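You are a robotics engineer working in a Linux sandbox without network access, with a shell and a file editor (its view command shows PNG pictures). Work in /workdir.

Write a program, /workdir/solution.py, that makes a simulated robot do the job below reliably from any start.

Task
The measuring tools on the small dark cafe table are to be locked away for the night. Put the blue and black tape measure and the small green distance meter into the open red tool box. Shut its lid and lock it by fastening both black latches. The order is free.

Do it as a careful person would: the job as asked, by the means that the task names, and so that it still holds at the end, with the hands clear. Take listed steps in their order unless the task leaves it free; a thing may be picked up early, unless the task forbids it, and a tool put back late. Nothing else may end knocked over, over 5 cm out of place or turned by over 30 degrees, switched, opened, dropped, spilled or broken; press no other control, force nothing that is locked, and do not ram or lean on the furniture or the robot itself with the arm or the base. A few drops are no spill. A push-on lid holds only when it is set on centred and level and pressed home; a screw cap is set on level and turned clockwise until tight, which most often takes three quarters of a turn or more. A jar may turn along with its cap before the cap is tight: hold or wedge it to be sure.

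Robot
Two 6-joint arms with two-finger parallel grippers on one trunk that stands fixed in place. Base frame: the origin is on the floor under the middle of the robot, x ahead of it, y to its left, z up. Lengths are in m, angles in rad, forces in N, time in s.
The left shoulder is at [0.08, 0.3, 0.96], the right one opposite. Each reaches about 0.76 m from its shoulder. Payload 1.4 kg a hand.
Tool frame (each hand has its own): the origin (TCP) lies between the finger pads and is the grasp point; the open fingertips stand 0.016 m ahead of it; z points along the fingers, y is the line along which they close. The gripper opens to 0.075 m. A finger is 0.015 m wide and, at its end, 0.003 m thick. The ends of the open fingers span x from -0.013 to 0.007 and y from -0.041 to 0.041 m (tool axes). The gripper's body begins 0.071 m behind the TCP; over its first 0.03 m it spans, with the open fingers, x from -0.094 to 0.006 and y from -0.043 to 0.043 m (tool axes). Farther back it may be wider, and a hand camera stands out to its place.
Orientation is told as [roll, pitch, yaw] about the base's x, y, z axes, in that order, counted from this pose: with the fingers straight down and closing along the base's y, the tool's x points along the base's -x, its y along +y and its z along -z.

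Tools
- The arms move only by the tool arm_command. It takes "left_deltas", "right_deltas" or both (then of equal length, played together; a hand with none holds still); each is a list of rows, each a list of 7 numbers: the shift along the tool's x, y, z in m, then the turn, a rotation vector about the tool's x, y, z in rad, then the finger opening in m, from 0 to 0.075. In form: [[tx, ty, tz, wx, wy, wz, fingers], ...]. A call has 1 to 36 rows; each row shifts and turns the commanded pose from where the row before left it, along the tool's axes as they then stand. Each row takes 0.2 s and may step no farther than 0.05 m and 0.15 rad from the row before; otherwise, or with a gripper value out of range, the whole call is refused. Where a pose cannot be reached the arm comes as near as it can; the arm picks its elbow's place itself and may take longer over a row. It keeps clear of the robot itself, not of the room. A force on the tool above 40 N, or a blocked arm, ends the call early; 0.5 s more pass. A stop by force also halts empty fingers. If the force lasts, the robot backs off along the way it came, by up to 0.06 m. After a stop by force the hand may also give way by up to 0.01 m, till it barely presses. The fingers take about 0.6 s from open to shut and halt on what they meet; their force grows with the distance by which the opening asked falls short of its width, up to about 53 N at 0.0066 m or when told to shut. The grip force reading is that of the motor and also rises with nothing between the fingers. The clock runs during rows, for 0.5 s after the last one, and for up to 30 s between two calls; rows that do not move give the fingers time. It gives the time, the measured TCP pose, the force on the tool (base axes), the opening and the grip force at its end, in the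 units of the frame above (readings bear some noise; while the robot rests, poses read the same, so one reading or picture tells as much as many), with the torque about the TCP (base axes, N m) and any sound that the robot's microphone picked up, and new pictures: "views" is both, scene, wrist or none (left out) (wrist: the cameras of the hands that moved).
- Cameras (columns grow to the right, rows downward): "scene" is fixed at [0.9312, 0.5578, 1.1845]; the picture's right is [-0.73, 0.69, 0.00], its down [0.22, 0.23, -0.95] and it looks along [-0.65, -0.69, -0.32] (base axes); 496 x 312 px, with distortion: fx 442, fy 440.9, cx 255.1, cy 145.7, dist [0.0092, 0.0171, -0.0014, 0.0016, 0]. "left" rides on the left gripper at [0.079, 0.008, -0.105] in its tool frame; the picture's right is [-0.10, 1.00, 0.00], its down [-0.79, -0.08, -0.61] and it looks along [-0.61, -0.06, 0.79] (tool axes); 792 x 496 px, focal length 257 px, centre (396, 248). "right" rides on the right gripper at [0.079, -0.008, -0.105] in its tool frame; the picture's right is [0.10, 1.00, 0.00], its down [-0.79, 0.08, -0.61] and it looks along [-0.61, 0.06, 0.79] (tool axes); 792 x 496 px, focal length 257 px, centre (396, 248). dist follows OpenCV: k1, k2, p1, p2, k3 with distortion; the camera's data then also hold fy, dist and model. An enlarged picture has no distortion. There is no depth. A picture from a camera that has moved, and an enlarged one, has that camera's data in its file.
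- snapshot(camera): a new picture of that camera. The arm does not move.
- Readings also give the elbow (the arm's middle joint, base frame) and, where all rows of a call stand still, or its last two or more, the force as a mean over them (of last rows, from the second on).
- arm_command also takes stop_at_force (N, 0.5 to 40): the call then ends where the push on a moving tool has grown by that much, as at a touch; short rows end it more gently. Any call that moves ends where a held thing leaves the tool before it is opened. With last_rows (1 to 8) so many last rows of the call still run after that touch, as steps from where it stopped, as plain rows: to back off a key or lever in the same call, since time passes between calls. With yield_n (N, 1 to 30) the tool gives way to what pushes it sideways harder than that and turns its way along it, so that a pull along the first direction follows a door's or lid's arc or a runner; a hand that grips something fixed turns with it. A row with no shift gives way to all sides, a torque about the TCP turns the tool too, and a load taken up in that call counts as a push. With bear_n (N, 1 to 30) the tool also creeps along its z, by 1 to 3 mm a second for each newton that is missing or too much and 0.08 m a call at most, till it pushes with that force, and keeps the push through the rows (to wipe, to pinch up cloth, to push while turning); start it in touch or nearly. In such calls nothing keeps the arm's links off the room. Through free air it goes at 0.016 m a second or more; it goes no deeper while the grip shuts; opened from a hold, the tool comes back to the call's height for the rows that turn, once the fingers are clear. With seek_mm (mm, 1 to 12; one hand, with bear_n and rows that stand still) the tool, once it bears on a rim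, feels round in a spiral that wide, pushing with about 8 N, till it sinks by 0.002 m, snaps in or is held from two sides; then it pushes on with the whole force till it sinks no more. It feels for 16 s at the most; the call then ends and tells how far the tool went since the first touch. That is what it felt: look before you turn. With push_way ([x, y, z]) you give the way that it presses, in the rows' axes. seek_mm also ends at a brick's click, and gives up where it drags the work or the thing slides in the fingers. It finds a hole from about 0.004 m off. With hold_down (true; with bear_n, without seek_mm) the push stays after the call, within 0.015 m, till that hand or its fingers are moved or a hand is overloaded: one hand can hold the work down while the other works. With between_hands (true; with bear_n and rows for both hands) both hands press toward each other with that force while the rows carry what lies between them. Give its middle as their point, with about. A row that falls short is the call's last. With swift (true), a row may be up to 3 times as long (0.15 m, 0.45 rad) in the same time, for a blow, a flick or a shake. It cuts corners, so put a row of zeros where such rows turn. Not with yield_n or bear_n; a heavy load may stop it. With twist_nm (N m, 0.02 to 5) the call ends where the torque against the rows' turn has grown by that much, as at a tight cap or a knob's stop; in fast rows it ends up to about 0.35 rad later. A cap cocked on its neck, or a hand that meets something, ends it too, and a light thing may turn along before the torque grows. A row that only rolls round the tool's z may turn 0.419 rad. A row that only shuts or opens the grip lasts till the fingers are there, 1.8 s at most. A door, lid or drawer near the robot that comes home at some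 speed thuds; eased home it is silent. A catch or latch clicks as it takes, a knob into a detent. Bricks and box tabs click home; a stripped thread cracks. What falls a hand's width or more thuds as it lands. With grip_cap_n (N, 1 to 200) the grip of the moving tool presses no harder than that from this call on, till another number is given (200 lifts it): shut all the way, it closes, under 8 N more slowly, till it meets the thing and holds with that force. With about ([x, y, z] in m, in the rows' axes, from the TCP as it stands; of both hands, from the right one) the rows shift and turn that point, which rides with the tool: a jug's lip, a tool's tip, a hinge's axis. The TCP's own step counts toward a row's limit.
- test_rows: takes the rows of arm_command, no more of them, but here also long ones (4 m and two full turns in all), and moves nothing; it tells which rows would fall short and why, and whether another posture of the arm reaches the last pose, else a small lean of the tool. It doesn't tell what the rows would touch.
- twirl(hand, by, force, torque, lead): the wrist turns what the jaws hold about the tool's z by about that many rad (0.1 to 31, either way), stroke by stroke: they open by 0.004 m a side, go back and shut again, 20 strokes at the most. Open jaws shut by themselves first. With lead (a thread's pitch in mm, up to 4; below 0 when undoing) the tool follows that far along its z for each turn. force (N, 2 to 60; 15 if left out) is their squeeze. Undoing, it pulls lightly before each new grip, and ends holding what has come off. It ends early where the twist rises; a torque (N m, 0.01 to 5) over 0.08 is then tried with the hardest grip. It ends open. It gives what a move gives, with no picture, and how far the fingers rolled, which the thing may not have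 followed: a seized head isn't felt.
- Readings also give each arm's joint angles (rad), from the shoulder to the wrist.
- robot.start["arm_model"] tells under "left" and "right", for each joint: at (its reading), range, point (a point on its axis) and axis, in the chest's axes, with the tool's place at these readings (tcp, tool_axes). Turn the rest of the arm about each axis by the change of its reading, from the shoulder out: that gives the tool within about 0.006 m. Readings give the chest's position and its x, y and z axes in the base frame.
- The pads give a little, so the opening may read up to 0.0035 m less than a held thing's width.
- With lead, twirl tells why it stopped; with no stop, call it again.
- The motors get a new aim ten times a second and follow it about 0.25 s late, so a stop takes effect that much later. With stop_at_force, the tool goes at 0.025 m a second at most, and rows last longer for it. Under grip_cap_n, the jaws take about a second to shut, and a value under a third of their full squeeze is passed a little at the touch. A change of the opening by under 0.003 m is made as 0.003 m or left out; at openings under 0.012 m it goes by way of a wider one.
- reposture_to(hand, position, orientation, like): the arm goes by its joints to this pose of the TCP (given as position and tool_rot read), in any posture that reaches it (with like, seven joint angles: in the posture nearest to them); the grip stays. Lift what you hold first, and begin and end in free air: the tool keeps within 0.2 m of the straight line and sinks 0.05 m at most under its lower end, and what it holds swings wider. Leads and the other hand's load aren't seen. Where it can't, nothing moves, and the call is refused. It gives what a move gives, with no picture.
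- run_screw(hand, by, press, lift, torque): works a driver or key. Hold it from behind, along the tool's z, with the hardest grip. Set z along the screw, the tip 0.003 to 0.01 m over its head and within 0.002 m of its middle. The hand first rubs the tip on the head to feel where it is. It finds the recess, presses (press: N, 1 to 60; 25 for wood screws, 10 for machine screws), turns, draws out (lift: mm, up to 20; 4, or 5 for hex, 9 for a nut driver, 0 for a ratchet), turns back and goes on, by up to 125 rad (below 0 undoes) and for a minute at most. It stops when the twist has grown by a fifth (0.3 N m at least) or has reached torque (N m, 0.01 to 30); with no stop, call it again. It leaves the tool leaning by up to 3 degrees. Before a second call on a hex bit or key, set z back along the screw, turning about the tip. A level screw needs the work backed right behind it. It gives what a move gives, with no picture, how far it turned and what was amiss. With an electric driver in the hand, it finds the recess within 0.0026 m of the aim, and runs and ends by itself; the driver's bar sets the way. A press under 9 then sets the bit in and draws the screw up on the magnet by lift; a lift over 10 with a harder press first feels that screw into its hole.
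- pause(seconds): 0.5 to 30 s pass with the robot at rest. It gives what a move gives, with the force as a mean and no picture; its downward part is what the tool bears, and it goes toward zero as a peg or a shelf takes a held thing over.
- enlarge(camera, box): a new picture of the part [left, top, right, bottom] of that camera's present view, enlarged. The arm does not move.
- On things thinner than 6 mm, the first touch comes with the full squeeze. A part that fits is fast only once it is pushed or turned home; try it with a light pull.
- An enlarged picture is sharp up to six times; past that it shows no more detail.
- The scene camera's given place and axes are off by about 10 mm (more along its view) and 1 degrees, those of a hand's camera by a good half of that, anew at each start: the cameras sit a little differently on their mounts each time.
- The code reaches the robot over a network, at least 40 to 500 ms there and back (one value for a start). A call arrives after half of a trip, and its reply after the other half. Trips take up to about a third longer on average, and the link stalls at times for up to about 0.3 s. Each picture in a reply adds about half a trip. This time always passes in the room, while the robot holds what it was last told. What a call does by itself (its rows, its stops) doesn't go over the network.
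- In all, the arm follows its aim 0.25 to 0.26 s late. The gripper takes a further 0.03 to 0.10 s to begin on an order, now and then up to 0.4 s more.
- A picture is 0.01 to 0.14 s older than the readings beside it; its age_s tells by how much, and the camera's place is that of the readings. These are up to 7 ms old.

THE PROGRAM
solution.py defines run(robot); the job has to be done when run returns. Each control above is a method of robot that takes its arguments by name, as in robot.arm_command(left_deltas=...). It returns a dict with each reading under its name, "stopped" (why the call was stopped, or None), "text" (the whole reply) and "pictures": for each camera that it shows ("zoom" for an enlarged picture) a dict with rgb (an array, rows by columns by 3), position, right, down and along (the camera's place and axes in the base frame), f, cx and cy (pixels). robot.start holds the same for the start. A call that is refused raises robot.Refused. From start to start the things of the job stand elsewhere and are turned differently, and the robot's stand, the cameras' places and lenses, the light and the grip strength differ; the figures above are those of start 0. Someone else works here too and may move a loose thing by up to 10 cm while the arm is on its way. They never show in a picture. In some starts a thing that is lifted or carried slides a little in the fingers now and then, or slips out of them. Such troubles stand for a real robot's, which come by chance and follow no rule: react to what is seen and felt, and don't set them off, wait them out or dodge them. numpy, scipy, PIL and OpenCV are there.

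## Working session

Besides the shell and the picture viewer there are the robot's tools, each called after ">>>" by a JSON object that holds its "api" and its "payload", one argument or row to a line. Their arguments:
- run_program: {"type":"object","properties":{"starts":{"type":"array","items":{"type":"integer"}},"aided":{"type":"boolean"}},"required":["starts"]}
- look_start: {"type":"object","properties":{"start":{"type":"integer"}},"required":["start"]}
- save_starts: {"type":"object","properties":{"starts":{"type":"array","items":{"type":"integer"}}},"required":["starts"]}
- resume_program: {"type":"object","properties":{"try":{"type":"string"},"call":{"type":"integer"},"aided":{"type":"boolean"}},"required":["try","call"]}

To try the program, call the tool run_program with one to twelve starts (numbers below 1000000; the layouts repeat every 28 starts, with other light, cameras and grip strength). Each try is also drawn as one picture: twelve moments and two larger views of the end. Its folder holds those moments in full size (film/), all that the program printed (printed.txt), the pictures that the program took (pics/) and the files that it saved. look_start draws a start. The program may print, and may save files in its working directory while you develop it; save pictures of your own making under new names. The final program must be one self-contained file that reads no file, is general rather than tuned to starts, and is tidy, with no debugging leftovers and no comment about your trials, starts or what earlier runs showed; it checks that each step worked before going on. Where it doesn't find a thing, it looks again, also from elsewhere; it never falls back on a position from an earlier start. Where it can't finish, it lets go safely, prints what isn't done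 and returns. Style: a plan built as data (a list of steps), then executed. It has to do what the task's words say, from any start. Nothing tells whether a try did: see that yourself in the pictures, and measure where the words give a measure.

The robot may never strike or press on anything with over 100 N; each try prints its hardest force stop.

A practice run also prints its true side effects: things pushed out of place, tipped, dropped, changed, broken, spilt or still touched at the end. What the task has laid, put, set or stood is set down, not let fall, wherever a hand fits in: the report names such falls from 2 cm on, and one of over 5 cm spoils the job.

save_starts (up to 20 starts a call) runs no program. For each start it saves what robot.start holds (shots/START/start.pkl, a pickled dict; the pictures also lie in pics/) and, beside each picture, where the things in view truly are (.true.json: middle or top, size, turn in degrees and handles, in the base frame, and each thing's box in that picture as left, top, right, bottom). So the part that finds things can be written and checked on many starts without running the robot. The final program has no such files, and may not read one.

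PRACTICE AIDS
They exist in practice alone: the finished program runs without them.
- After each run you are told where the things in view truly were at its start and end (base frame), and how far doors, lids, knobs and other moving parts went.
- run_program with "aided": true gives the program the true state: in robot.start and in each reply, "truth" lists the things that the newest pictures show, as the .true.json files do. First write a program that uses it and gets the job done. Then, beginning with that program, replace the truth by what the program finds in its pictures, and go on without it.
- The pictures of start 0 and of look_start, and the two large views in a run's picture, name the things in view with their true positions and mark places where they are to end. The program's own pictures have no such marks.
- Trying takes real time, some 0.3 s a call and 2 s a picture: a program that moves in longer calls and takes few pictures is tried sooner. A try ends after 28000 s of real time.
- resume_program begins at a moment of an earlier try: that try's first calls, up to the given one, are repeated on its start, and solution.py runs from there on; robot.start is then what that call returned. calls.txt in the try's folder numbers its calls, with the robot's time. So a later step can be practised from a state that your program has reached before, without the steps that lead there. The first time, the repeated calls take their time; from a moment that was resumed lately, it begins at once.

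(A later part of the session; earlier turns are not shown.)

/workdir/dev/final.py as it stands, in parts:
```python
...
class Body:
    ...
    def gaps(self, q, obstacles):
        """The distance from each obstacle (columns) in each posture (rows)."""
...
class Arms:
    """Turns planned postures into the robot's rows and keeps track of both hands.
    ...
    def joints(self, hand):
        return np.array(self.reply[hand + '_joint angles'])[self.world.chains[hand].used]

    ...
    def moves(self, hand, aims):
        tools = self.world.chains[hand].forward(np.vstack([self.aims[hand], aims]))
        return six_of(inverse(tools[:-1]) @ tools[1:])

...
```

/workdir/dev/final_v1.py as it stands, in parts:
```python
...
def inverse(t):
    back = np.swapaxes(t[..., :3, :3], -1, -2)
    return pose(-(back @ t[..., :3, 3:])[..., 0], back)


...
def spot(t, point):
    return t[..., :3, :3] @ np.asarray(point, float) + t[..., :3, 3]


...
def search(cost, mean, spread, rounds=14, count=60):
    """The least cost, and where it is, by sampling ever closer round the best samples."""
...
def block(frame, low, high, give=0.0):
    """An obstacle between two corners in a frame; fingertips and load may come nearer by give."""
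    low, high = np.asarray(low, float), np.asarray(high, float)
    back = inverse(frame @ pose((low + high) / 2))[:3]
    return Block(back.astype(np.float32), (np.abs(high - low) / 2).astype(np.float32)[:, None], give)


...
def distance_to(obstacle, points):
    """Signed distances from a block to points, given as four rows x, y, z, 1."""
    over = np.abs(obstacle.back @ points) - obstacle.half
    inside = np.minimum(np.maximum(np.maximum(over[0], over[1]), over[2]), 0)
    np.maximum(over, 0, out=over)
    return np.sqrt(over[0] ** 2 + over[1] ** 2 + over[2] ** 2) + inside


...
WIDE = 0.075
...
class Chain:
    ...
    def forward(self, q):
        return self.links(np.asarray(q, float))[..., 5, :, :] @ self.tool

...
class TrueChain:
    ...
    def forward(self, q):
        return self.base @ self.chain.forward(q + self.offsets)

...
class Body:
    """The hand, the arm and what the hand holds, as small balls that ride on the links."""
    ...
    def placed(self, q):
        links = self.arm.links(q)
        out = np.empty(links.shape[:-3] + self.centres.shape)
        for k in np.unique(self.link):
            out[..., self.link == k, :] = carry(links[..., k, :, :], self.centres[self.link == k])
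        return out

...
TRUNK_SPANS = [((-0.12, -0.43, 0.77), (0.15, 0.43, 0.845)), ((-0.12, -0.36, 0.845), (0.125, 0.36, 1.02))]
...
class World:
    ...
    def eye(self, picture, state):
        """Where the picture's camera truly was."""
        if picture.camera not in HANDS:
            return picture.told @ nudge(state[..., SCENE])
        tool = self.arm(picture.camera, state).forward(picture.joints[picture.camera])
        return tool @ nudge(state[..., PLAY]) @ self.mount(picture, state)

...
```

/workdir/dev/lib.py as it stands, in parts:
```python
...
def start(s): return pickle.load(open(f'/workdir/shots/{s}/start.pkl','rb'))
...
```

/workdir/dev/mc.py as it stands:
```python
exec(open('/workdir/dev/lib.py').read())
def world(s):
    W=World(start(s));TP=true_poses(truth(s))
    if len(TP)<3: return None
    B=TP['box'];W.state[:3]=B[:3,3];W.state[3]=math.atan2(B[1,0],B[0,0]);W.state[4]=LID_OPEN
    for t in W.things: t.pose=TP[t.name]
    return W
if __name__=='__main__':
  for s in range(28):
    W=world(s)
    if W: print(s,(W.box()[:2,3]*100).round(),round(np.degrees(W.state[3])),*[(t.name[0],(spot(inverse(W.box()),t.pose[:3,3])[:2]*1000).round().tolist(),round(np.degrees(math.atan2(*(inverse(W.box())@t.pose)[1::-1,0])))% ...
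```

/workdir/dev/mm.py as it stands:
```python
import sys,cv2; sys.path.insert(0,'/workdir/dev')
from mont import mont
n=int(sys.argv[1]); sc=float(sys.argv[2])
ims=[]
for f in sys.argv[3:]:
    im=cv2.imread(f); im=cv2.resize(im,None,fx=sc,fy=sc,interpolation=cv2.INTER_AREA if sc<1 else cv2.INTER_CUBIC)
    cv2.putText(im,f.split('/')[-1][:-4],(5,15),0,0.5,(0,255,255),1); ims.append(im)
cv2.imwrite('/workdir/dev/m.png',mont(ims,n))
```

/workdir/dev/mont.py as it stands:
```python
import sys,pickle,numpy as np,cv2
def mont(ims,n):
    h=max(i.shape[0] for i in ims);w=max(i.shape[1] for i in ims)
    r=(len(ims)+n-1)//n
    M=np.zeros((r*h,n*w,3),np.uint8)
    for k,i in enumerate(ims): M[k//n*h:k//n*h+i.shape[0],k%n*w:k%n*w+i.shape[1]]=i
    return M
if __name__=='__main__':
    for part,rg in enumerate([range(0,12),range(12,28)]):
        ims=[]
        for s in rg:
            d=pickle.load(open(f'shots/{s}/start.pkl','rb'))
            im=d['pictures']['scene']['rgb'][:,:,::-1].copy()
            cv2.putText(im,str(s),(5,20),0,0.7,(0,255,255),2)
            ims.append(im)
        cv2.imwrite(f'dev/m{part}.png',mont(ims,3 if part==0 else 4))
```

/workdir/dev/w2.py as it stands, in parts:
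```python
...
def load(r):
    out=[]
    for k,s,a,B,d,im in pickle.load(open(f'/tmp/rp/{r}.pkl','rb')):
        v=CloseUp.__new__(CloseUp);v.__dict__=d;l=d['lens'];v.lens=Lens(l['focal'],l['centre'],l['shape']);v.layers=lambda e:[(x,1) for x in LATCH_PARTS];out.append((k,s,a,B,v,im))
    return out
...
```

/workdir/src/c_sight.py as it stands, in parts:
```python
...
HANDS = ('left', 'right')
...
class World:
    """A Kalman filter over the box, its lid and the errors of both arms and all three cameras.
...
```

>>> {"api": "run_program", "payload": {
  "starts": [1001,1002,1003,1004,1005,1006,1007,1008,1009,1010]
}}

```text
start 1001: the program ran to its end; ended at 233 s after 109 calls; force stops 0; side effects: none; picture: runs/021_start1001/film.png
truly, at the start (base frame, m): tape measure middle [0.352, 0.066, 0.768], turned -97.0 degrees; laser distance meter middle [0.323, 0.161, 0.749], turned -51.0 degrees; red tool box lid middle [0.615, -0.162, 1.009], turned to 78.0 degrees (shut 0.0, open 100.0); red tool box first latch middle [0.477, 0.077, 0.863], turned to 80.0 degrees (shut 0.0, open 80.0); red tool box second latch middle [0.375, -0.024, 0.863], turned to 80.0 degrees (shut 0.0, open 80.0); measure key middle [0.311, 0.151, 0.768], slid to -0.0 (shut 0.0, open 0.004); work glove middle [0.614, 0.3, 0.764]; red tool box middle [0.53, -0.078, 0.81], turned -135.0 degrees; work glove middle [0.692, 0.379, 0.764]; open screw box middle [0.715, 0.164, 0.809], turned 135.0 degrees; chipboard offcut middle [0.732, 0.279, 0.743], turned 137.0 degrees; masking tape roll middle [0.806, -0.396, 0.888], turned 135.0 degrees; masking tape roll middle [0.806, -0.396, 0.924], turned 135.0 degrees; open screw box middle [0.82, 0.242, 0.804],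 turned -130.0 degrees; black flask middle [0.507, -0.709, 1.015], turned 135.0 degrees; crumpled cloth middle [0.723, -0.595, 0.902], turned 165.0 degrees
truly, at the end (base frame, m): tape measure middle [0.552, -0.033, 0.774], turned 42.0 degrees; laser distance meter middle [0.524, -0.131, 0.755], turned -9.0 degrees; red tool box lid middle [0.53, -0.077, 0.911], turned to -0.0 degrees (shut 0.0, open 100.0); red tool box first latch middle [0.49, 0.064, 0.885], turned to 0.0 degrees (shut 0.0, open 80.0); red tool box second latch middle [0.389, -0.038, 0.885], turned to 0.1 degrees (shut 0.0, open 80.0); black flask middle [0.507, -0.709, 1.015], turned 135.0 degrees
truly, parts that move: red tool box lid turns from 0 (shut) to 100 (open) degrees: 78 at the start, -0 to 78 on the way, -0 at the end; red tool box first latch turns from 0 (shut) to 80 (open) degrees: 80 at the start, 0 to 80 on the way, 0 at the end; red tool box second latch turns from 0 (shut) to 80 (open) degrees: 80 at the start, 0.1 to 80 on the way, 0.1 at the end; measure key slides from 0 (shut) to 4 (open) mm: -0 at the start, -0 to -0 on the way, -0 at the end
Both tools are in the box, its lid is shut and both latches are fastened.

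start 1002: the program ran to its end; ended at 355 s after 153 calls; force stops 0; side effects: none; picture: runs/021_start1002/film.png
truly, at the start (base frame, m): tape measure middle [0.253, 0.061, 0.768], turned -129.0 degrees; laser distance meter middle [0.46, 0.095, 0.749], turned -23.0 degrees; red tool box lid middle [0.65, -0.198, 1.009], turned to 78.0 degrees (shut 0.0, open 100.0); red tool box first latch middle [0.512, 0.042, 0.863], turned to 80.0 degrees (shut 0.0, open 80.0); red tool box second latch middle [0.411, -0.06, 0.863], turned to 80.0 degrees (shut 0.0, open 80.0); measure key middle [0.454, 0.081, 0.768], slid to -0.0 (shut 0.0, open 0.004); red tool box middle [0.566, -0.113, 0.81], turned -135.0 degrees; work glove middle [0.65, 0.265, 0.764]; work glove middle [0.728, 0.344, 0.764]; chipboard offcut middle [0.767, 0.244, 0.743], turned 137.0 degrees; open screw box middle [0.751, 0.128, 0.809], turned 135.0 degrees
truly, at the end (base frame, m): tape measure middle [0.609, -0.09, 0.774], turned -45.0 degrees; red tool box lid middle [0.566, -0.113, 0.911], turned to -0.0 degrees (shut 0.0, open 100.0); red tool box first latch middle [0.526, 0.029, 0.885], turned to 0.0 degrees (shut 0.0, open 80.0); red tool box second latch middle [0.424, -0.073, 0.885], turned to 0.1 degrees (shut 0.0, open 80.0)
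truly, parts that move: red tool box lid turns from 0 (shut) to 100 (open) degrees: 78 at the start, -0 to 78 on the way, -0 at the end; red tool box first latch turns from 0 (shut) to 80 (open) degrees: 80 at the start, -0 to 80 on the way, 0 at the end; red tool box second latch turns from 0 (shut) to 80 (open) degrees: 80 at the start, 0.1 to 80 on the way, 0.1 at the end; measure key slides from 0 (shut) to 4 (open) mm: -0 at the start, -0 to -0 on the way, -0 at the end
Both tools are in the box, its lid is shut and both latches are fastened.

start 1003: the program ran to its end; ended at 170 s after 93 calls; force stops 0; side effects: none; picture: runs/021_start1003/film.png
truly, at the start (base frame, m): tape measure middle [0.285, -0.016, 0.768], turned -67.0 degrees; laser distance meter middle [0.4, 0.095, 0.749], turned -98.0 degrees; red tool box lid middle [0.58, -0.198, 1.009], turned to 78.0 degrees (shut 0.0, open 100.0); red tool box first latch middle [0.442, 0.042, 0.863], turned to 80.0 degrees (shut 0.0, open 80.0); red tool box second latch middle [0.34, -0.06, 0.863], turned to 80.0 degrees (shut 0.0, open 80.0); work glove middle [0.579, 0.265, 0.764]; measure key middle [0.385, 0.097, 0.768], slid to -0.0 (shut 0.0, open 0.004); red tool box middle [0.495, -0.113, 0.81], turned -135.0 degrees; work glove middle [0.657, 0.344, 0.764]; chipboard offcut middle [0.697, 0.244, 0.743], turned 137.0 degrees; open screw box middle [0.68, 0.128, 0.809], turned 135.0 degrees; open screw box middle [0.784, 0.207, 0.804], turned -130.0 degrees
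truly, at the end (base frame, m): tape measure middle [0.55, -0.104, 0.774], turned -38.0 degrees; laser distance meter middle [0.497, -0.171, 0.755], turned -135.0 degrees; red tool box lid middle [0.495, -0.113, 0.911], turned to -0.0 degrees (shut 0.0, open 100.0); red tool box first latch middle [0.442, 0.042, 0.863], turned to 80.0 degrees (shut 0.0, open 80.0); red tool box second latch middle [0.34, -0.06, 0.863], turned to 80.0 degrees (shut 0.0, open 80.0); measure key middle [0.487, -0.161, 0.774], slid to -0.0 (shut 0.0, open 0.004); black flask middle [0.472, -0.745, 1.015], turned 135.0 degrees; red tool box middle [0.495, -0.113, 0.81], turned -135.0 degrees; work glove middle [0.579, 0.265, 0.764]
truly, parts that move: red tool box lid turns from 0 (shut) to 100 (open) degrees: 78 at the start, -0 to 78 on the way, -0 at the end; red tool box first latch turns from 0 (shut) to 80 (open) degrees: 80 at the start, 80 to 80 on the way, 80 at the end; red tool box second latch turns from 0 (shut) to 80 (open) degrees: 80 at the start, 80 to 80 on the way, 80 at the end; measure key slides from 0 (shut) to 4 (open) mm: -0 at the start, -0 to -0 on the way, -0 at the end
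fasten the first latch: the right arm stopped: out of reach
fasten the first latch: the right arm stopped: out of reach
fasten the first latch: the right arm stopped: out of reach
fasten the first latch: the right arm stopped: out of reach
Not done: fasten the first latch; fasten the second latch; draw the hands back

start 1004: the program ran to its end; ended at 234 s after 115 calls; force stops 0; side effects: none; picture: runs/021_start1004/film.png
truly, at the start (base frame, m): tape measure middle [0.262, 0.083, 0.768], turned 70.0 degrees; laser distance meter middle [0.298, 0.215, 0.749], turned -178.0 degrees; red tool box lid middle [0.58, -0.127, 1.009], turned to 78.0 degrees (shut 0.0, open 100.0); red tool box first latch middle [0.442, 0.113, 0.863], turned to 80.0 degrees (shut 0.0, open 80.0); red tool box second latch middle [0.34, 0.011, 0.863], turned to 80.0 degrees (shut 0.0, open 80.0); measure key middle [0.298, 0.23, 0.768], slid to -0.0 (shut 0.0, open 0.004); work glove middle [0.579, 0.335, 0.764]; red tool box middle [0.495, -0.042, 0.81], turned -135.0 degrees; work glove middle [0.657, 0.415, 0.764]; open screw box middle [0.68, 0.199, 0.809], turned 135.0 degrees; chipboard offcut middle [0.697, 0.315, 0.743], turned 137.0 degrees; masking tape roll middle [0.771, -0.361, 0.888], turned 135.0 degrees; masking tape roll middle [0.771, -0.361, 0.924], turned 135.0 degrees; crumpled cloth middle [0.688, -0.559, 0.902], turned 165.0 degrees; open screw box middle [0.784, 0.277, 0.804], turned -130.0 degrees; black flask middle [0.472, -0.674, 1.015], turned 135.0 degrees
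truly, at the end (base frame, m): tape measure middle [0.51, 0.014, 0.774], turned -118.0 degrees; laser distance meter middle [0.494, -0.099, 0.755], turned 170.0 degrees; red tool box lid middle [0.495, -0.042, 0.911], turned to -0.0 degrees (shut 0.0, open 100.0); red tool box first latch middle [0.455, 0.099, 0.885], turned to 0.0 degrees (shut 0.0, open 80.0); red tool box second latch middle [0.353, -0.002, 0.885], turned to 0.0 degrees (shut 0.0, open 80.0); black flask middle [0.472, -0.674, 1.015], turned 135.0 degrees; work glove middle [0.579, 0.335, 0.764]
truly, parts that move: red tool box lid turns from 0 (shut) to 100 (open) degrees: 78 at the start, -0 to 78 on the way, -0 at the end; red tool box first latch turns from 0 (shut) to 80 (open) degrees: 80 at the start, -0 to 80 on the way, 0 at the end; red tool box second latch turns from 0 (shut) to 80 (open) degrees: 80 at the start, -0 to 80 on the way, 0 at the end; measure key slides from 0 (shut) to 4 (open) mm: -0 at the start, -0 to -0 on the way, -0 at the end
put the distance meter into the box: the distance meter is no longer where it was
Both tools are in the box, its lid is shut and both latches are fastened.

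start 1005: the program ran to its end; ended at 288 s after 117 calls; force stops 0; side effects: none; picture: runs/021_start1005/film.png
truly, at the start (base frame, m): tape measure middle [0.32, 0.0, 0.768], turned 3.0 degrees; laser distance meter middle [0.417, 0.092, 0.749], turned -153.0 degrees; red tool box lid middle [0.615, -0.162, 1.009], turned to 78.0 degrees (shut 0.0, open 100.0); red tool box first latch middle [0.477, 0.077, 0.863], turned to 80.0 degrees (shut 0.0, open 80.0); red tool box second latch middle [0.375, -0.024, 0.863], turned to 80.0 degrees (shut 0.0, open 80.0); measure key middle [0.41, 0.105, 0.768], slid to -0.0 (shut 0.0, open 0.004); work glove middle [0.614, 0.3, 0.764]; red tool box middle [0.53, -0.078, 0.81], turned -135.0 degrees; work glove middle [0.692, 0.379, 0.764]; open screw box middle [0.715, 0.164, 0.809], turned 135.0 degrees; chipboard offcut middle [0.732, 0.279, 0.743], turned 137.0 degrees; open screw box middle [0.82, 0.242, 0.804], turned -130.0 degrees; black flask middle [0.507, -0.709, 1.015], turned 135.0 degrees; crumpled cloth middle [0.723, -0.595, 0.902], turned 165.0 degrees
truly, at the end (base frame, m): tape measure middle [0.542, -0.042, 0.774], turned 44.0 degrees; laser distance meter middle [0.531, -0.133, 0.755], turned -135.0 degrees; red tool box lid middle [0.53, -0.077, 0.911], turned to -0.0 degrees (shut 0.0, open 100.0); red tool box first latch middle [0.49, 0.064, 0.885], turned to 0.0 degrees (shut 0.0, open 80.0); red tool box second latch middle [0.389, -0.038, 0.885], turned to 0.0 degrees (shut 0.0, open 80.0); black flask middle [0.507, -0.709, 1.015], turned 135.0 degrees
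truly, parts that move: red tool box lid turns from 0 (shut) to 100 (open) degrees: 78 at the start, -0 to 78 on the way, -0 at the end; red tool box first latch turns from 0 (shut) to 80 (open) degrees: 80 at the start, 0 to 80 on the way, 0 at the end; red tool box second latch turns from 0 (shut) to 80 (open) degrees: 80 at the start, -0 to 80 on the way, 0 at the end; measure key slides from 0 (shut) to 4 (open) mm: -0 at the start, -0 to -0 on the way, -0 at the end
Both tools are in the box, its lid is shut and both latches are fastened.

start 1006: the program ran to its end; ended at 232 s after 114 calls; force stops 0; side effects: none; picture: runs/021_start1006/film.png
truly, at the start (base frame, m): tape measure middle [0.337, 0.047, 0.768], turned 28.0 degrees; laser distance meter middle [0.421, 0.155, 0.749], turned 8.0 degrees; red tool box lid middle [0.65, -0.127, 1.009], turned to 78.0 degrees (shut 0.0, open 100.0); red tool box first latch middle [0.512, 0.113, 0.863], turned to 80.0 degrees (shut 0.0, open 80.0); red tool box second latch middle [0.411, 0.011, 0.863], turned to 80.0 degrees (shut 0.0, open 80.0); measure key middle [0.423, 0.14, 0.768], slid to -0.0 (shut 0.0, open 0.004); work glove middle [0.65, 0.335, 0.764]; red tool box middle [0.566, -0.042, 0.81], turned -135.0 degrees; work glove middle [0.728, 0.415, 0.764]; open screw box middle [0.751, 0.199, 0.809], turned 135.0 degrees; chipboard offcut middle [0.767, 0.315, 0.743], turned 137.0 degrees; black flask middle [0.542, -0.674, 1.015], turned 135.0 degrees; crumpled cloth middle [0.759, -0.559, 0.902], turned 165.0 degrees
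truly, at the end (base frame, m): tape measure middle [0.586, 0.019, 0.774], turned 42.0 degrees; red tool box lid middle [0.565, -0.042, 0.911], turned to -0.0 degrees (shut 0.0, open 100.0); red tool box first latch middle [0.526, 0.099, 0.885], turned to 0.0 degrees (shut 0.0, open 80.0); red tool box second latch middle [0.424, -0.002, 0.885], turned to 0.0 degrees (shut 0.0, open 80.0); black flask middle [0.542, -0.674, 1.015], turned 135.0 degrees
truly, parts that move: red tool box lid turns from 0 (shut) to 100 (open) degrees: 78 at the start, -0 to 78 on the way, -0 at the end; red tool box first latch turns from 0 (shut) to 80 (open) degrees: 80 at the start, -0 to 80 on the way, 0 at the end; red tool box second latch turns from 0 (shut) to 80 (open) degrees: 80 at the start, -0 to 80 on the way, 0 at the end; measure key slides from 0 (shut) to 4 (open) mm: -0 at the start, -0 to -0 on the way, -0 at the end
Both tools are in the box, its lid is shut and both latches are fastened.

start 1007: the program ran to its end; ended at 229 s after 115 calls; force stops 0; side effects: none; picture: runs/021_start1007/film.png
truly, at the start (base frame, m): tape measure middle [0.313, 0.12, 0.768], turned -125.0 degrees; laser distance meter middle [0.424, 0.054, 0.749], turned 30.0 degrees; red tool box lid middle [0.65, -0.198, 1.009], turned to 78.0 degrees (shut 0.0, open 100.0); red tool box first latch middle [0.512, 0.042, 0.863], turned to 80.0 degrees (shut 0.0, open 80.0); red tool box second latch middle [0.411, -0.06, 0.863], turned to 80.0 degrees (shut 0.0, open 80.0); red tool box middle [0.566, -0.113, 0.81], turned -135.0 degrees; work glove middle [0.65, 0.265, 0.764]; measure key middle [0.431, 0.041, 0.768], slid to -0.0 (shut 0.0, open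 0.004); work glove middle [0.728, 0.344, 0.764]; chipboard offcut middle [0.767, 0.244, 0.743], turned 137.0 degrees; open screw box middle [0.751, 0.128, 0.809], turned 135.0 degrees
truly, at the end (base frame, m): laser distance meter middle [0.606, -0.093, 0.755], turned 45.0 degrees; red tool box lid middle [0.565, -0.113, 0.911], turned to -0.0 degrees (shut 0.0, open 100.0); red tool box first latch middle [0.526, 0.029, 0.885], turned to 0.0 degrees (shut 0.0, open 80.0); red tool box second latch middle [0.424, -0.073, 0.885], turned to 0.1 degrees (shut 0.0, open 80.0)
truly, parts that move: red tool box lid turns from 0 (shut) to 100 (open) degrees: 78 at the start, -0 to 78 on the way, -0 at the end; red tool box first latch turns from 0 (shut) to 80 (open) degrees: 80 at the start, 0 to 80 on the way, 0 at the end; red tool box second latch turns from 0 (shut) to 80 (open) degrees: 80 at the start, 0.1 to 80 on the way, 0.1 at the end; measure key slides from 0 (shut) to 4 (open) mm: -0 at the start, -0 to -0 on the way, -0 at the end
fasten the first latch: the latch did not swing up
Both tools are in the box, its lid is shut and both latches are fastened.

start 1008: the program ran to its end; ended at 279 s after 114 calls; force stops 0; side effects: none; picture: runs/021_start1008/film.png
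truly, at the start (base frame, m): tape measure middle [0.264, 0.06, 0.768], turned 178.0 degrees; laser distance meter middle [0.328, 0.107, 0.749], turned -135.0 degrees; red tool box lid middle [0.615, -0.162, 1.009], turned to 78.0 degrees (shut 0.0, open 100.0); red tool box first latch middle [0.477, 0.077, 0.863], turned to 80.0 degrees (shut 0.0, open 80.0); red tool box second latch middle [0.375, -0.024, 0.863], turned to 80.0 degrees (shut 0.0, open 80.0); measure key middle [0.317, 0.118, 0.768], slid to -0.0 (shut 0.0, open 0.004); work glove middle [0.614, 0.3, 0.764]; red tool box middle [0.53, -0.078, 0.81], turned -135.0 degrees; work glove middle [0.692, 0.379, 0.764]; open screw box middle [0.715, 0.164, 0.809], turned 135.0 degrees; chipboard offcut middle [0.732, 0.279, 0.743], turned 137.0 degrees; masking tape roll middle [0.806, -0.396, 0.924], turned 135.0 degrees; open screw box middle [0.82, 0.242, 0.804], turned -130.0 degrees; black flask middle [0.507, -0.709, 1.015], turned 135.0 degrees; crumpled cloth middle [0.723, -0.595, 0.902], turned 165.0 degrees
truly, at the end (base frame, m): tape measure middle [0.521, -0.157, 0.774], turned -108.0 degrees; red tool box lid middle [0.53, -0.077, 0.911], turned to -0.0 degrees (shut 0.0, open 100.0); red tool box first latch middle [0.49, 0.064, 0.885], turned to 0.0 degrees (shut 0.0, open 80.0); red tool box second latch middle [0.389, -0.038, 0.885], turned to 0.0 degrees (shut 0.0, open 80.0); black flask middle [0.507, -0.709, 1.015], turned 135.0 degrees; work glove middle [0.614, 0.3, 0.764]
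truly, parts that move: red tool box lid turns from 0 (shut) to 100 (open) degrees: 78 at the start, -0 to 78 on the way, -0 at the end; red tool box first latch turns from 0 (shut) to 80 (open) degrees: 80 at the start, -0 to 80 on the way, 0 at the end; red tool box second latch turns from 0 (shut) to 80 (open) degrees: 80 at the start, 0 to 80 on the way, 0 at the end; measure key slides from 0 (shut) to 4 (open) mm: -0 at the start, -0 to -0 on the way, -0 at the end
Both tools are in the box, its lid is shut and both latches are fastened.

start 1009: the program ran to its end; ended at 313 s after 141 calls; force stops 0; side effects: none; picture: runs/021_start1009/film.png
truly, at the start (base frame, m): tape measure middle [0.317, 0.025, 0.768], turned -19.0 degrees; laser distance meter middle [0.398, 0.165, 0.749], turned -3.0 degrees; red tool box lid middle [0.615, -0.162, 1.009], turned to 78.0 degrees (shut 0.0, open 100.0); red tool box first latch middle [0.477, 0.077, 0.863], turned to 80.0 degrees (shut 0.0, open 80.0); red tool box second latch middle [0.375, -0.024, 0.863], turned to 80.0 degrees (shut 0.0, open 80.0); measure key middle [0.397, 0.15, 0.768], slid to -0.0 (shut 0.0, open 0.004); work glove middle [0.614, 0.3, 0.764]; red tool box middle [0.53, -0.078, 0.81], turned -135.0 degrees; work glove middle [0.692, 0.379, 0.764]; open screw box middle [0.715, 0.164, 0.809], turned 135.0 degrees; chipboard offcut middle [0.732, 0.279, 0.743], turned 137.0 degrees; masking tape roll middle [0.806, -0.396, 0.924], turned 135.0 degrees; open screw box middle [0.82, 0.242, 0.804], turned -130.0 degrees; crumpled cloth middle [0.723, -0.595, 0.902], turned 165.0 degrees
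truly, at the end (base frame, m): tape measure middle [0.527, -0.124, 0.757], turned 109.0 degrees; red tool box lid middle [0.53, -0.077, 0.911], turned to -0.0 degrees (shut 0.0, open 100.0); red tool box first latch middle [0.49, 0.064, 0.885], turned to 0.0 degrees (shut 0.0, open 80.0); red tool box second latch middle [0.389, -0.038, 0.885], turned to 0.0 degrees (shut 0.0, open 80.0); black flask middle [0.507, -0.709, 1.015], turned 135.0 degrees
truly, parts that move: red tool box lid turns from 0 (shut) to 100 (open) degrees: 78 at the start, -0 to 78 on the way, -0 at the end; red tool box first latch turns from 0 (shut) to 80 (open) degrees: 80 at the start, -0 to 80 on the way, 0 at the end; red tool box second latch turns from 0 (shut) to 80 (open) degrees: 80 at the start, -0 to 80 on the way, 0 at the end; measure key slides from 0 (shut) to 4 (open) mm: -0 at the start, -0 to -0 on the way, -0 at the end
put the distance meter into the box: the distance meter is no longer where it was
put the tape measure into the box: the right arm stopped: the tape measure slipped out
Both tools are in the box, its lid is shut and both latches are fastened.

start 1010: the program ran to its end; ended at 330 s after 173 calls; force stops 0; side effects: none; picture: runs/021_start1010/film.png
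truly, at the start (base frame, m): tape measure middle [0.497, 0.069, 0.768], turned -116.0 degrees; laser distance meter middle [0.438, 0.132, 0.749], turned -55.0 degrees; red tool box lid middle [0.686, -0.162, 1.009], turned to 78.0 degrees (shut 0.0, open 100.0); red tool box first latch middle [0.548, 0.077, 0.863], turned to 80.0 degrees (shut 0.0, open 80.0); red tool box second latch middle [0.446, -0.024, 0.863], turned to 80.0 degrees (shut 0.0, open 80.0); measure key middle [0.426, 0.123, 0.768], slid to -0.0 (shut 0.0, open 0.004); work glove middle [0.685, 0.3, 0.764]; red tool box middle [0.601, -0.078, 0.81], turned -135.0 degrees; work glove middle [0.763, 0.379, 0.764]; open screw box middle [0.786, 0.164, 0.809], turned 135.0 degrees; chipboard offcut middle [0.803, 0.279, 0.743], turned 137.0 degrees
truly, at the end (base frame, m): laser distance meter middle [0.646, -0.066, 0.755], turned -130.0 degrees; red tool box lid middle [0.601, -0.078, 0.911], turned to -0.0 degrees (shut 0.0, open 100.0); red tool box first latch middle [0.561, 0.064, 0.885], turned to 0.0 degrees (shut 0.0, open 80.0); red tool box second latch middle [0.459, -0.038, 0.885], turned to 0.0 degrees (shut 0.0, open 80.0)
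truly, parts that move: red tool box lid turns from 0 (shut) to 100 (open) degrees: 78 at the start, -0 to 78 on the way, -0 at the end; red tool box first latch turns from 0 (shut) to 80 (open) degrees: 80 at the start, -0 to 80 on the way, 0 at the end; red tool box second latch turns from 0 (shut) to 80 (open) degrees: 80 at the start, -0 to 80 on the way, 0 at the end; measure key slides from 0 (shut) to 4 (open) mm: -0 at the start, -0 to -0 on the way, -0 at the end
put the distance meter into the box: the right arm stopped: the distance meter slipped out
Both tools are in the box, its lid is shut and both latches are fastened.
```

```bash
cd /workdir && ls runs/021_start1003 runs/021_start1003/pics | head -20 | tr '\n' ' '; echo; tail -28 runs/021_start1003/calls.txt | cut -c1-330; cat runs/021_start1003/printed.txt
```

```text
runs/021_start1003: calls.txt film film.png pics printed.txt solution.py  runs/021_start1003/pics: 000_left.json 000_left.png 000_right.json 000_right.png 000_scene.json 000_scene.png 001_scene.json 001_scene.png 003_left.json 003_left.png 006_left.json 
66 119.6 s arm_command
67 128.7 s arm_command
68 132.1 s arm_command
69 132.2 s snapshot
70 133.9 s arm_command
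71 135.7 s arm_command
72 143.7 s arm_command
73 144.5 s arm_command
74 148.9 s arm_command
75 149.0 s snapshot
76 149.4 s snapshot
77 151.3 s arm_command
78 153.1 s arm_command
79 153.9 s arm_command
80 154.0 s snapshot
81 155.0 s arm_command
82 155.8 s arm_command
83 155.9 s snapshot
84 156.9 s arm_command
85 157.8 s arm_command
86 157.9 s snapshot
87 158.8 s arm_command
88 160.7 s arm_command
89 162.3 s arm_command
90 162.4 s snapshot
91 164.2 s arm_command
92 165.4 s arm_command
93 169.8 s arm_command
fasten the first latch: the right arm stopped: out of reach
fasten the first latch: the right arm stopped: out of reach
fasten the first latch: the right arm stopped: out of reach
fasten the first latch: the right arm stopped: out of reach
Not done: fasten the first latch; fasten the second latch; draw the hands back
```

View /workdir/runs/021_start1003/film.png

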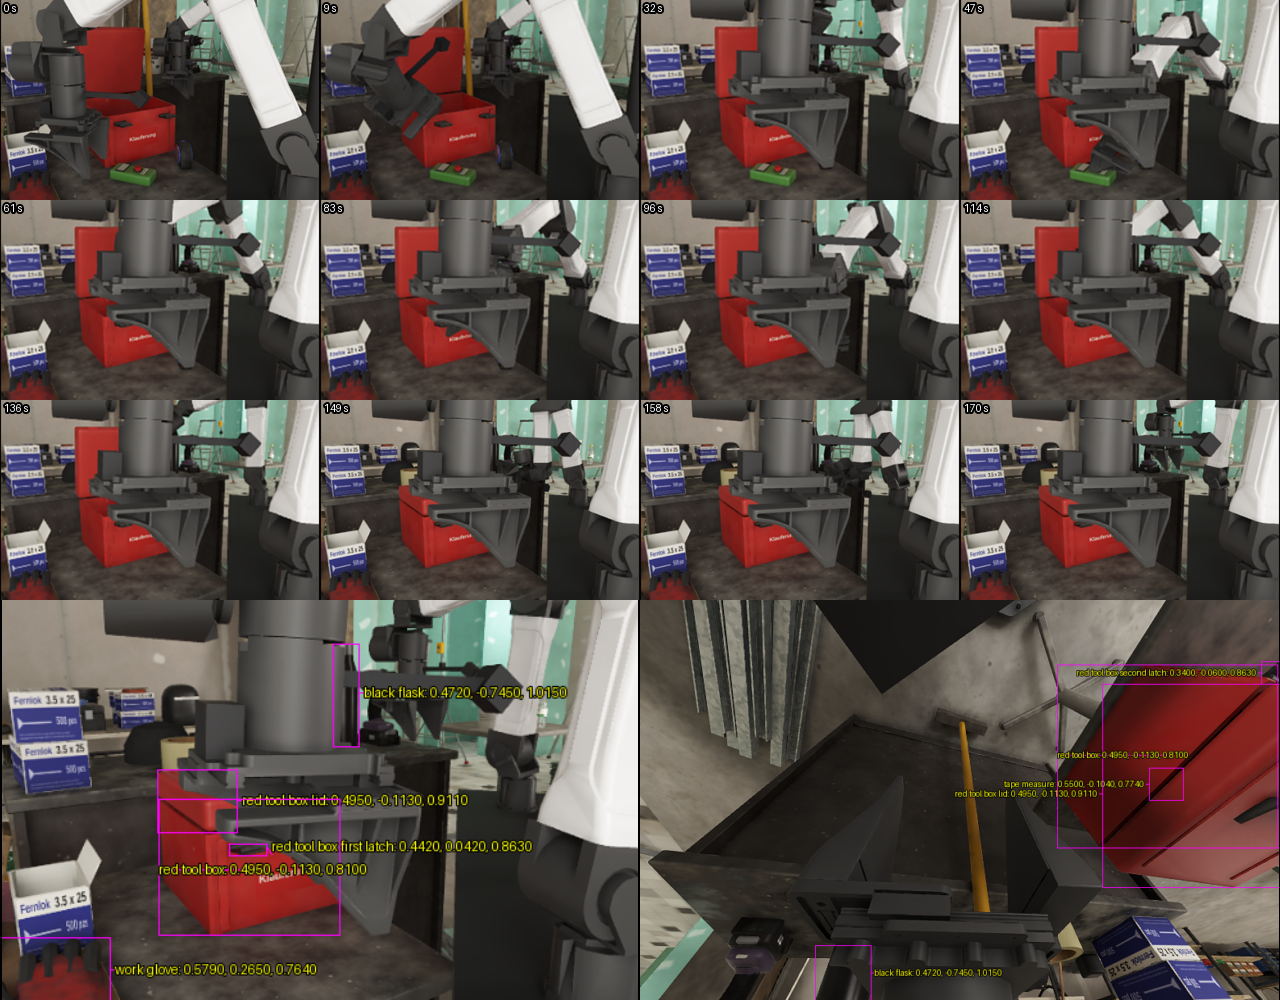

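```bash
cd /workdir && cat > solution.py <<'EOF'
import pickle
def run(robot):
    print(robot.start['text'][-1500:])
    pickle.dump(robot.start,open('start.pkl','wb'))
EOF
python3 - <<'EOF'
import json,glob
for f in sorted(glob.glob('/workdir/runs/021_start1003/pics/0[789]*.json'))[-8:]: print(f[-15:],json.load(open(f)).get('position'))
EOF
```

```text
/079_right.json [0.4944, -0.106, 1.0984]
/086_right.json [0.3693, -0.3088, 1.2021]
/094_right.json [0.1898, -0.2338, 0.9172]
/095_scene.json [0.1653, 0.7119, 1.1092]
/099_scene.json [0.1653, 0.7119, 1.1092]
```

>>> {"api": "resume_program", "payload": {
  "try": "021_start1003",
  "call": 78
}}

```text
start 1003: the program ran to its end; ended at 153 s after 0 calls; force stops 0; side effects: none; picture: runs/022_start1003/film.png
truly, at the start (base frame, m): tape measure middle [0.285, -0.016, 0.768], turned -67.0 degrees; laser distance meter middle [0.4, 0.095, 0.749], turned -98.0 degrees; red tool box lid middle [0.58, -0.198, 1.009], turned to 78.0 degrees (shut 0.0, open 100.0); red tool box first latch middle [0.442, 0.042, 0.863], turned to 80.0 degrees (shut 0.0, open 80.0); red tool box second latch middle [0.34, -0.06, 0.863], turned to 80.0 degrees (shut 0.0, open 80.0); work glove middle [0.579, 0.265, 0.764]; measure key middle [0.385, 0.097, 0.768], slid to -0.0 (shut 0.0, open 0.004); red tool box middle [0.495, -0.113, 0.81], turned -135.0 degrees; work glove middle [0.657, 0.344, 0.764]; chipboard offcut middle [0.697, 0.244, 0.743], turned 137.0 degrees; open screw box middle [0.68, 0.128, 0.809], turned 135.0 degrees; open screw box middle [0.784, 0.207, 0.804], turned -130.0 degrees
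truly, at the end (base frame, m): laser distance meter middle [0.497, -0.171, 0.755], turned -135.0 degrees; red tool box lid middle [0.495, -0.113, 0.911], turned to -0.0 degrees (shut 0.0, open 100.0); red tool box first latch middle [0.442, 0.042, 0.863], turned to 80.0 degrees (shut 0.0, open 80.0); red tool box second latch middle [0.34, -0.06, 0.863], turned to 80.0 degrees (shut 0.0, open 80.0); measure key middle [0.487, -0.161, 0.774], slid to -0.0 (shut 0.0, open 0.004); red tool box middle [0.495, -0.113, 0.81], turned -135.0 degrees; work glove middle [0.579, 0.265, 0.764]
truly, parts that move: red tool box lid turns from 0 (shut) to 100 (open) degrees: 78 at the start, -0 to 78 on the way, -0 at the end; red tool box first latch turns from 0 (shut) to 80 (open) degrees: 80 at the start, 80 to 80 on the way, 80 at the end; red tool box second latch turns from 0 (shut) to 80 (open) degrees: 80 at the start, 80 to 80 on the way, 80 at the end; measure key slides from 0 (shut) to 4 (open) mm: -0 at the start, -0 to -0 on the way, -0 at the end
time: 153.1
left_position: [0.2288, 0.4045, 0.9822]
left_tool_rot: [0.002, -0.04, 0.555]
left_force: [0.1, -0.6, -0.5]
left_moment: [0.0, -0.05, -0.01]
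left_opening: 0.075
left_grip_force: 0.1
left_joint angles: [-0.553, -0.15, 0.0, 1.95, 1.302, 1.573, 0.002]
left_elbow: [0.0441, 0.29, 1.2209]
right_position: [0.3071, -0.2729, 0.8993]
right_tool_rot: [1.524, -0.255, -0.665]
right_force: [1.0, 1.0, -3.1]
right_moment: [-0.02, -0.06, 0.04]
right_opening: 0.0747
right_grip_force: 0.0
right_joint angles: [-0.63, 0.297, 0.0, 2.81, -0.759, 0.065, 0.541]
right_elbow: [0.138, -0.3571, 1.2131]
right hand out of reach, approached as far as the arm can: row 5 (row 5: the arm would meet the robot's body; short by 0.007 m and 0.0 rad)
right joints allow a turn about the tool's z of: [1.745, 0.0]
chest position: [0.0001, -0.0, 0.96]
chest axes: [[1.0, 0.0, 0.0], [0.0, 1.0, 0.0], [0.0, 0.0, 1.0]]
```

```bash
cd /workdir && cp dev/final_v1.py solution.py && grep -h -o "out of reach.*" runs/0[12]*/trace.txt | cut -c1-200 | sed 's/[0-9.]\+/N/g' | sort | uniq -c | sort -rn | head; cat > /tmp/q.py <<'EOF'
exec(open('/workdir/dev/mc.py').read().split("if __name__")[0])
W=world(23);h='right';q=np.array([-0.63,0.297,2.81,-0.759,0.065,0.541])
arm=W.arm(h);B=Body(arm,WIDE,upper_arm=True);P=B.placed(q)
print('limits',arm.chain.limits.T,'points',arm.points,'wrist',arm.wrist)
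print('tool',arm.forward(q)[:3])
for k,sp in enumerate(TRUNK_SPANS):
    d=distance_to(block(np.eye(4),*sp),np.vstack([P.T,np.ones(len(P))]).astype(np.float32))-B.radii
    for l in(1,2,3,5): i=np.where(B.link==l)[0];j=i[np.argmin(d[i])];print(k,l,d[j].round(3),P[j].round(3),B.radii[j])
EOF
python3 /tmp/q.py
```

```text
      3 out of reach
      2 out of reach, approached as far as the arm can: row N (row N: joint N at its end (N is at the shoulder); short by N m and N rad)  <shut_lid>
      1 out of reach, approached as far as the arm can: row N (row N: the arm would meet the other arm; short by N m and N rad)  <main>
      1 out of reach, approached as far as the arm can: row N (row N: joint N at its end (N is at the shoulder); short by N m and N rad)  <pack/take>
limits [[-2.58 -1.54  0.03 -1.54  0.03 -2.06]
 [ 3.02  2.06  3.05  1.54  3.11  2.06]] points [[ 0.06 -0.3   0.92]
 [ 0.08 -0.3   0.96]
 [ 0.08 -0.3   1.22]
 [ 0.02 -0.3   1.47]
 [-0.02 -0.3   1.54]
 [ 0.02 -0.26  1.54]] wrist [ 0.02 -0.3   1.54]
tool [[-0.76 -0.17  0.63  0.31]
 [ 0.6   0.19  0.78 -0.27]
 [-0.25  0.97 -0.05  0.9 ]]
0 1 0.075 [ 0.08 -0.31  0.96] 0.04
0 2 0.092 [ 0.19 -0.4   0.97] 0.04
0 3 0.096 [ 0.19 -0.4   0.97] 0.036
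0 5 0.015 [ 0.17 -0.31  0.87] 0.019
1 1 -0.088 [ 0.08 -0.31  0.96] 0.04
1 2 0.022 [ 0.18 -0.39  1.04] 0.04
1 3 0.043 [ 0.19 -0.4   0.97] 0.036
1 5 0.026 [ 0.17 -0.3   0.88] 0.019
```

```bash
cd /workdir && cat > solution.py <<'EOF'
exec(open('/workdir/dev/lib.py').read())
def run(robot):
    W=World(robot.start);A=Arms(robot,W);R=np.random.default_rng(1);out=[]
    TR=[block(np.eye(4),*s) for s in TRUNK_SPANS]
    while len(out)<260:
        h=HANDS[len(out)%2];arm=W.arm(h);B=Body(arm,WIDE);q0=A.joints(h)
        q=R.uniform((-1.,-.6,1.2,-1.45,.1,-2),(1.6,1.3,2.95,1.45,3.,2));p=arm.forward(q)[:3,3]
        if p[2]<.74 or p[0]<.2 or abs(p[1])>.45: continue
        path=np.linspace(q0,q,37);g=B.gaps(path,TR).min(1)
        if not -.02<g[-1]<.03 or g[:20].min()<.03: continue
        k=np.argmax(g<.05);s=np.r_[np.linspace(0,k-1,15)[1:],np.linspace(k-1,36,23)[1:]]/36
        path=q0+s[:,None]*(q-q0)
        rows=[[*m.tolist(),.075] for m in A.moves(h,path)]
        try: r=robot.test_rows(**{h+'_deltas':rows})
        except robot.Refused as e: continue
        out.append((h,path,r['text']))
    pickle.dump(out,open('probe.pkl','wb'));print(out[0][2][:500]);print(out[1][2][:500])
EOF
```

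```text
(no output)
```

>>> {"api": "run_program", "payload": {
  "starts": [23],
  "aided": true
}}

```text
start 23: the program ran to its end; ended at 67 s after 260 calls; force stops 0; side effects: none; picture: runs/023_start23/film.png
truly, at the start (base frame, m): tape measure middle [0.285, -0.016, 0.768], turned -67.0 degrees; laser distance meter middle [0.4, 0.095, 0.749], turned -98.0 degrees; red tool box lid middle [0.58, -0.198, 1.009], turned to 78.0 degrees (shut 0.0, open 100.0); red tool box first latch middle [0.442, 0.042, 0.863], turned to 80.0 degrees (shut 0.0, open 80.0); red tool box second latch middle [0.34, -0.06, 0.863], turned to 80.0 degrees (shut 0.0, open 80.0); work glove middle [0.579, 0.265, 0.764]; measure key middle [0.385, 0.097, 0.768], slid to -0.0 (shut 0.0, open 0.004); red tool box middle [0.495, -0.113, 0.81], turned -135.0 degrees; work glove middle [0.657, 0.344, 0.764]; chipboard offcut middle [0.697, 0.244, 0.743], turned 137.0 degrees; open screw box middle [0.68, 0.128, 0.809], turned 135.0 degrees; open screw box middle [0.784, 0.207, 0.804], turned -130.0 degrees
truly, at the end (base frame, m): tape measure middle [0.285, -0.016, 0.768], turned -67.0 degrees; laser distance meter middle [0.4, 0.095, 0.749], turned -98.0 degrees; red tool box lid middle [0.58, -0.198, 1.009], turned to 78.0 degrees (shut 0.0, open 100.0); red tool box first latch middle [0.442, 0.042, 0.863], turned to 80.0 degrees (shut 0.0, open 80.0); red tool box second latch middle [0.34, -0.06, 0.863], turned to 80.0 degrees (shut 0.0, open 80.0); work glove middle [0.579, 0.265, 0.764]; measure key middle [0.385, 0.097, 0.768], slid to -0.0 (shut 0.0, open 0.004); red tool box middle [0.495, -0.113, 0.81], turned -135.0 degrees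; work glove middle [0.657, 0.344, 0.764]; chipboard offcut middle [0.697, 0.244, 0.743], turned 137.0 degrees; open screw box middle [0.68, 0.128, 0.809], turned 135.0 degrees; open screw box middle [0.784, 0.207, 0.804], turned -130.0 degrees
truly, parts that move: red tool box lid turns from 0 (shut) to 100 (open) degrees: 78 at the start, 78 to 78 on the way, 78 at the end; red tool box first latch turns from 0 (shut) to 80 (open) degrees: 80 at the start, 80 to 80 on the way, 80 at the end; red tool box second latch turns from 0 (shut) to 80 (open) degrees: 80 at the start, 80 to 80 on the way, 80 at the end; measure key slides from 0 (shut) to 4 (open) mm: -0 at the start, -0 to -0 on the way, -0 at the end
every row is in reach
right hand would fall short: row 29, 30, 31, 32, 33, 34, 35, 36 (row 29: the arm would meet the robot's body; short by 0.001 m and 0.052 rad; no clear posture reaches the last pose from here; it does with the tool turned by [0.367, 0.105, 0.349] rad about the base axes)
```

```bash
cd /workdir && cp dev/final_v1.py solution.py && cat > /tmp/q.py <<'EOF'
exec(open('/workdir/dev/mc.py').read().split("if __name__")[0])
import re
W=world(23);O=pickle.load(open('/workdir/runs/023_start23/probe.pkl','rb'));TR=[block(np.eye(4),*s) for s in TRUNK_SPANS]
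res=[];free=[]
for h,path,t in O:
    B=Body(W.arm(h),WIDE);g=B.gaps(path,TR);m=re.search(r'\(row (\d+): (.*?);',t)
    if not m: free.append(g.min());continue
    k=int(m.group(1))-1;q=path[k];P=B.placed(q);d=np.array([distance_to(o,np.vstack([P.T,np.ones(len(P))]).astype(np.float32))-B.radii for o in TR]);a,j=np.unravel_index(d.argmin(),d.shape)
    res.append((g[k].min(),m.group(2)[-14:],a,B.link[j],P[j],spot(inverse(W.arm(h).forward(q)),P[j]),q))
print('free',len(free),np.percentile(free,[0,10,50,90])*1000);b=[r for r in res if 'body' in r[1]];print(len(b),len(res),np.percentile([r[0] for r in b],[0,10,25,50,75,90,100])*1000)
for r in sorted(b,key=lambda r:-r[0])[:26]: print(round(r[0]*1000),*r[2:])
EOF
python3 /tmp/q.py
```

```text
free 234 [-20.    -9.54  12.05  26.51]
25 26 [-15.89  -3.25   1.68   6.18   8.68  13.84  17.63]
18 0 2 [ 0.19 -0.37  0.89] [-0.1   0.03 -0.2 ] [-0.47  0.89  2.82 -1.1   0.52 -1.11]
16 0 2 [0.2  0.27 0.86] [ 0.01  0.02 -0.21] [ 0.23  1.05  2.75 -0.78  2.5  -1.31]
14 0 5 [0.16 0.1  0.85] [-0.08 -0.06 -0.03] [ 0.43  0.48  2.64 -0.28  0.3  -1.65]
14 0 2 [0.2  0.34 0.87] [-0.11  0.01 -0.19] [-0.31  1.    2.77 -1.06  0.3  -1.69]
10 0 5 [ 0.18 -0.19  0.81] [ 0.09 -0.01 -0.11] [0.85 0.5  2.39 0.2  2.64 0.6 ]
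10 1 2 [0.17 0.   1.03] [-0.11 -0.05 -0.21] [1.21 0.53 2.02 0.18 2.66 1.05]
9 1 2 [ 0.17 -0.2   1.04] [-0.05  0.01 -0.24] [ 0.76 -0.18  2.78  0.09  1.43 -0.91]
8 0 5 [0.16 0.19 0.79] [ 0.01  0.06 -0.04] [-0.07  1.    2.59 -0.16  0.26  1.09]
8 0 5 [ 0.16 -0.36  0.8 ] [ 0.01  0.06 -0.04] [ 0.26  0.74  2.49  0.54  2.59 -0.29]
8 0 5 [0.16 0.33 0.79] [ 0.01  0.06 -0.06] [0.37 0.46 2.76 0.14 2.57 1.56]
8 0 5 [0.16 0.27 0.85] [-0.04  0.05 -0.01] [-0.2  -0.49  2.8   0.75  1.21  1.43]
7 0 5 [ 0.19 -0.07  0.82] [-0.04  0.   -0.19] [ 0.99  0.85  2.39 -0.22  2.52 -1.39]
6 0 5 [ 0.18 -0.45  0.79] [-0.04 -0.   -0.18] [-0.84  1.17  2.22  1.06  0.21  1.03]
6 0 5 [ 0.16 -0.3   0.84] [-0.09  0.06 -0.04] [ 0.42  0.65  2.33  1.19  2.4  -0.92]
6 1 2 [ 0.16 -0.22  1.05] [-0.11  0.02 -0.26] [ 0.65 -0.02  2.83 -0.3   0.92 -1.23]
5 1 2 [ 0.17 -0.08  1.03] [-0.06  0.03 -0.26] [ 1.29  0.76  1.61 -0.41  1.93  0.35]
3 0 5 [ 0.18 -0.22  0.8 ] [-0.04  0.   -0.19] [ 0.41  1.01  2.73 -0.4   2.65 -0.99]
2 0 5 [ 0.15 -0.31  0.77] [-0.09 -0.06 -0.04] [-0.52  0.83  2.34  0.85  0.8   1.02]
2 0 5 [0.16 0.37 0.86] [ 0.09  0.   -0.11] [ 0.17  0.89  2.69 -0.53  2.76 -0.8 ]
0 0 5 [ 0.17 -0.11  0.83] [ 0.09  0.   -0.11] [ 0.64  0.74  2.36 -0.62  0.41  0.67]
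0 0 5 [ 0.16 -0.3   0.86] [ 0.09 -0.01 -0.11] [-0.07 -0.15  2.72  0.25  0.64 -0.43]
-3 0 5 [0.14 0.01 0.86] [ 0.09  0.   -0.11] [1.14 0.4  1.99 0.6  2.32 1.1 ]
-3 0 5 [ 0.16 -0.43  0.85] [ 0.09 -0.   -0.11] [-0.47 -0.03  2.63  0.6   0.91 -1.36]
-12 1 5 [0.11 0.3  1.03] [ 0.09  0.   -0.11] [ 0.23 -0.27  2.31  1.27  2.53  0.43]
-16 1 2 [0.15 0.13 1.01] [-0.04  0.04 -0.29] [ 1.08  0.5   2.65 -0.92  1.54 -1.88]
```

```bash
cd /workdir && ls runs/021_start1007/pics/*.png | tail -12 | xargs -n1 basename | tr '\n' ' '; python3 dev/mm.py 3 0.55 $(ls runs/021_start1007/pics/*.png | tail -11 | head -6)
```

```text
089_scene.png 100_left.png 102_left.png 104_scene.png 106_left.png 108_left.png 115_left.png 119_left.png 121_left.png 123_left.png 130_left.png 134_left.png 
```

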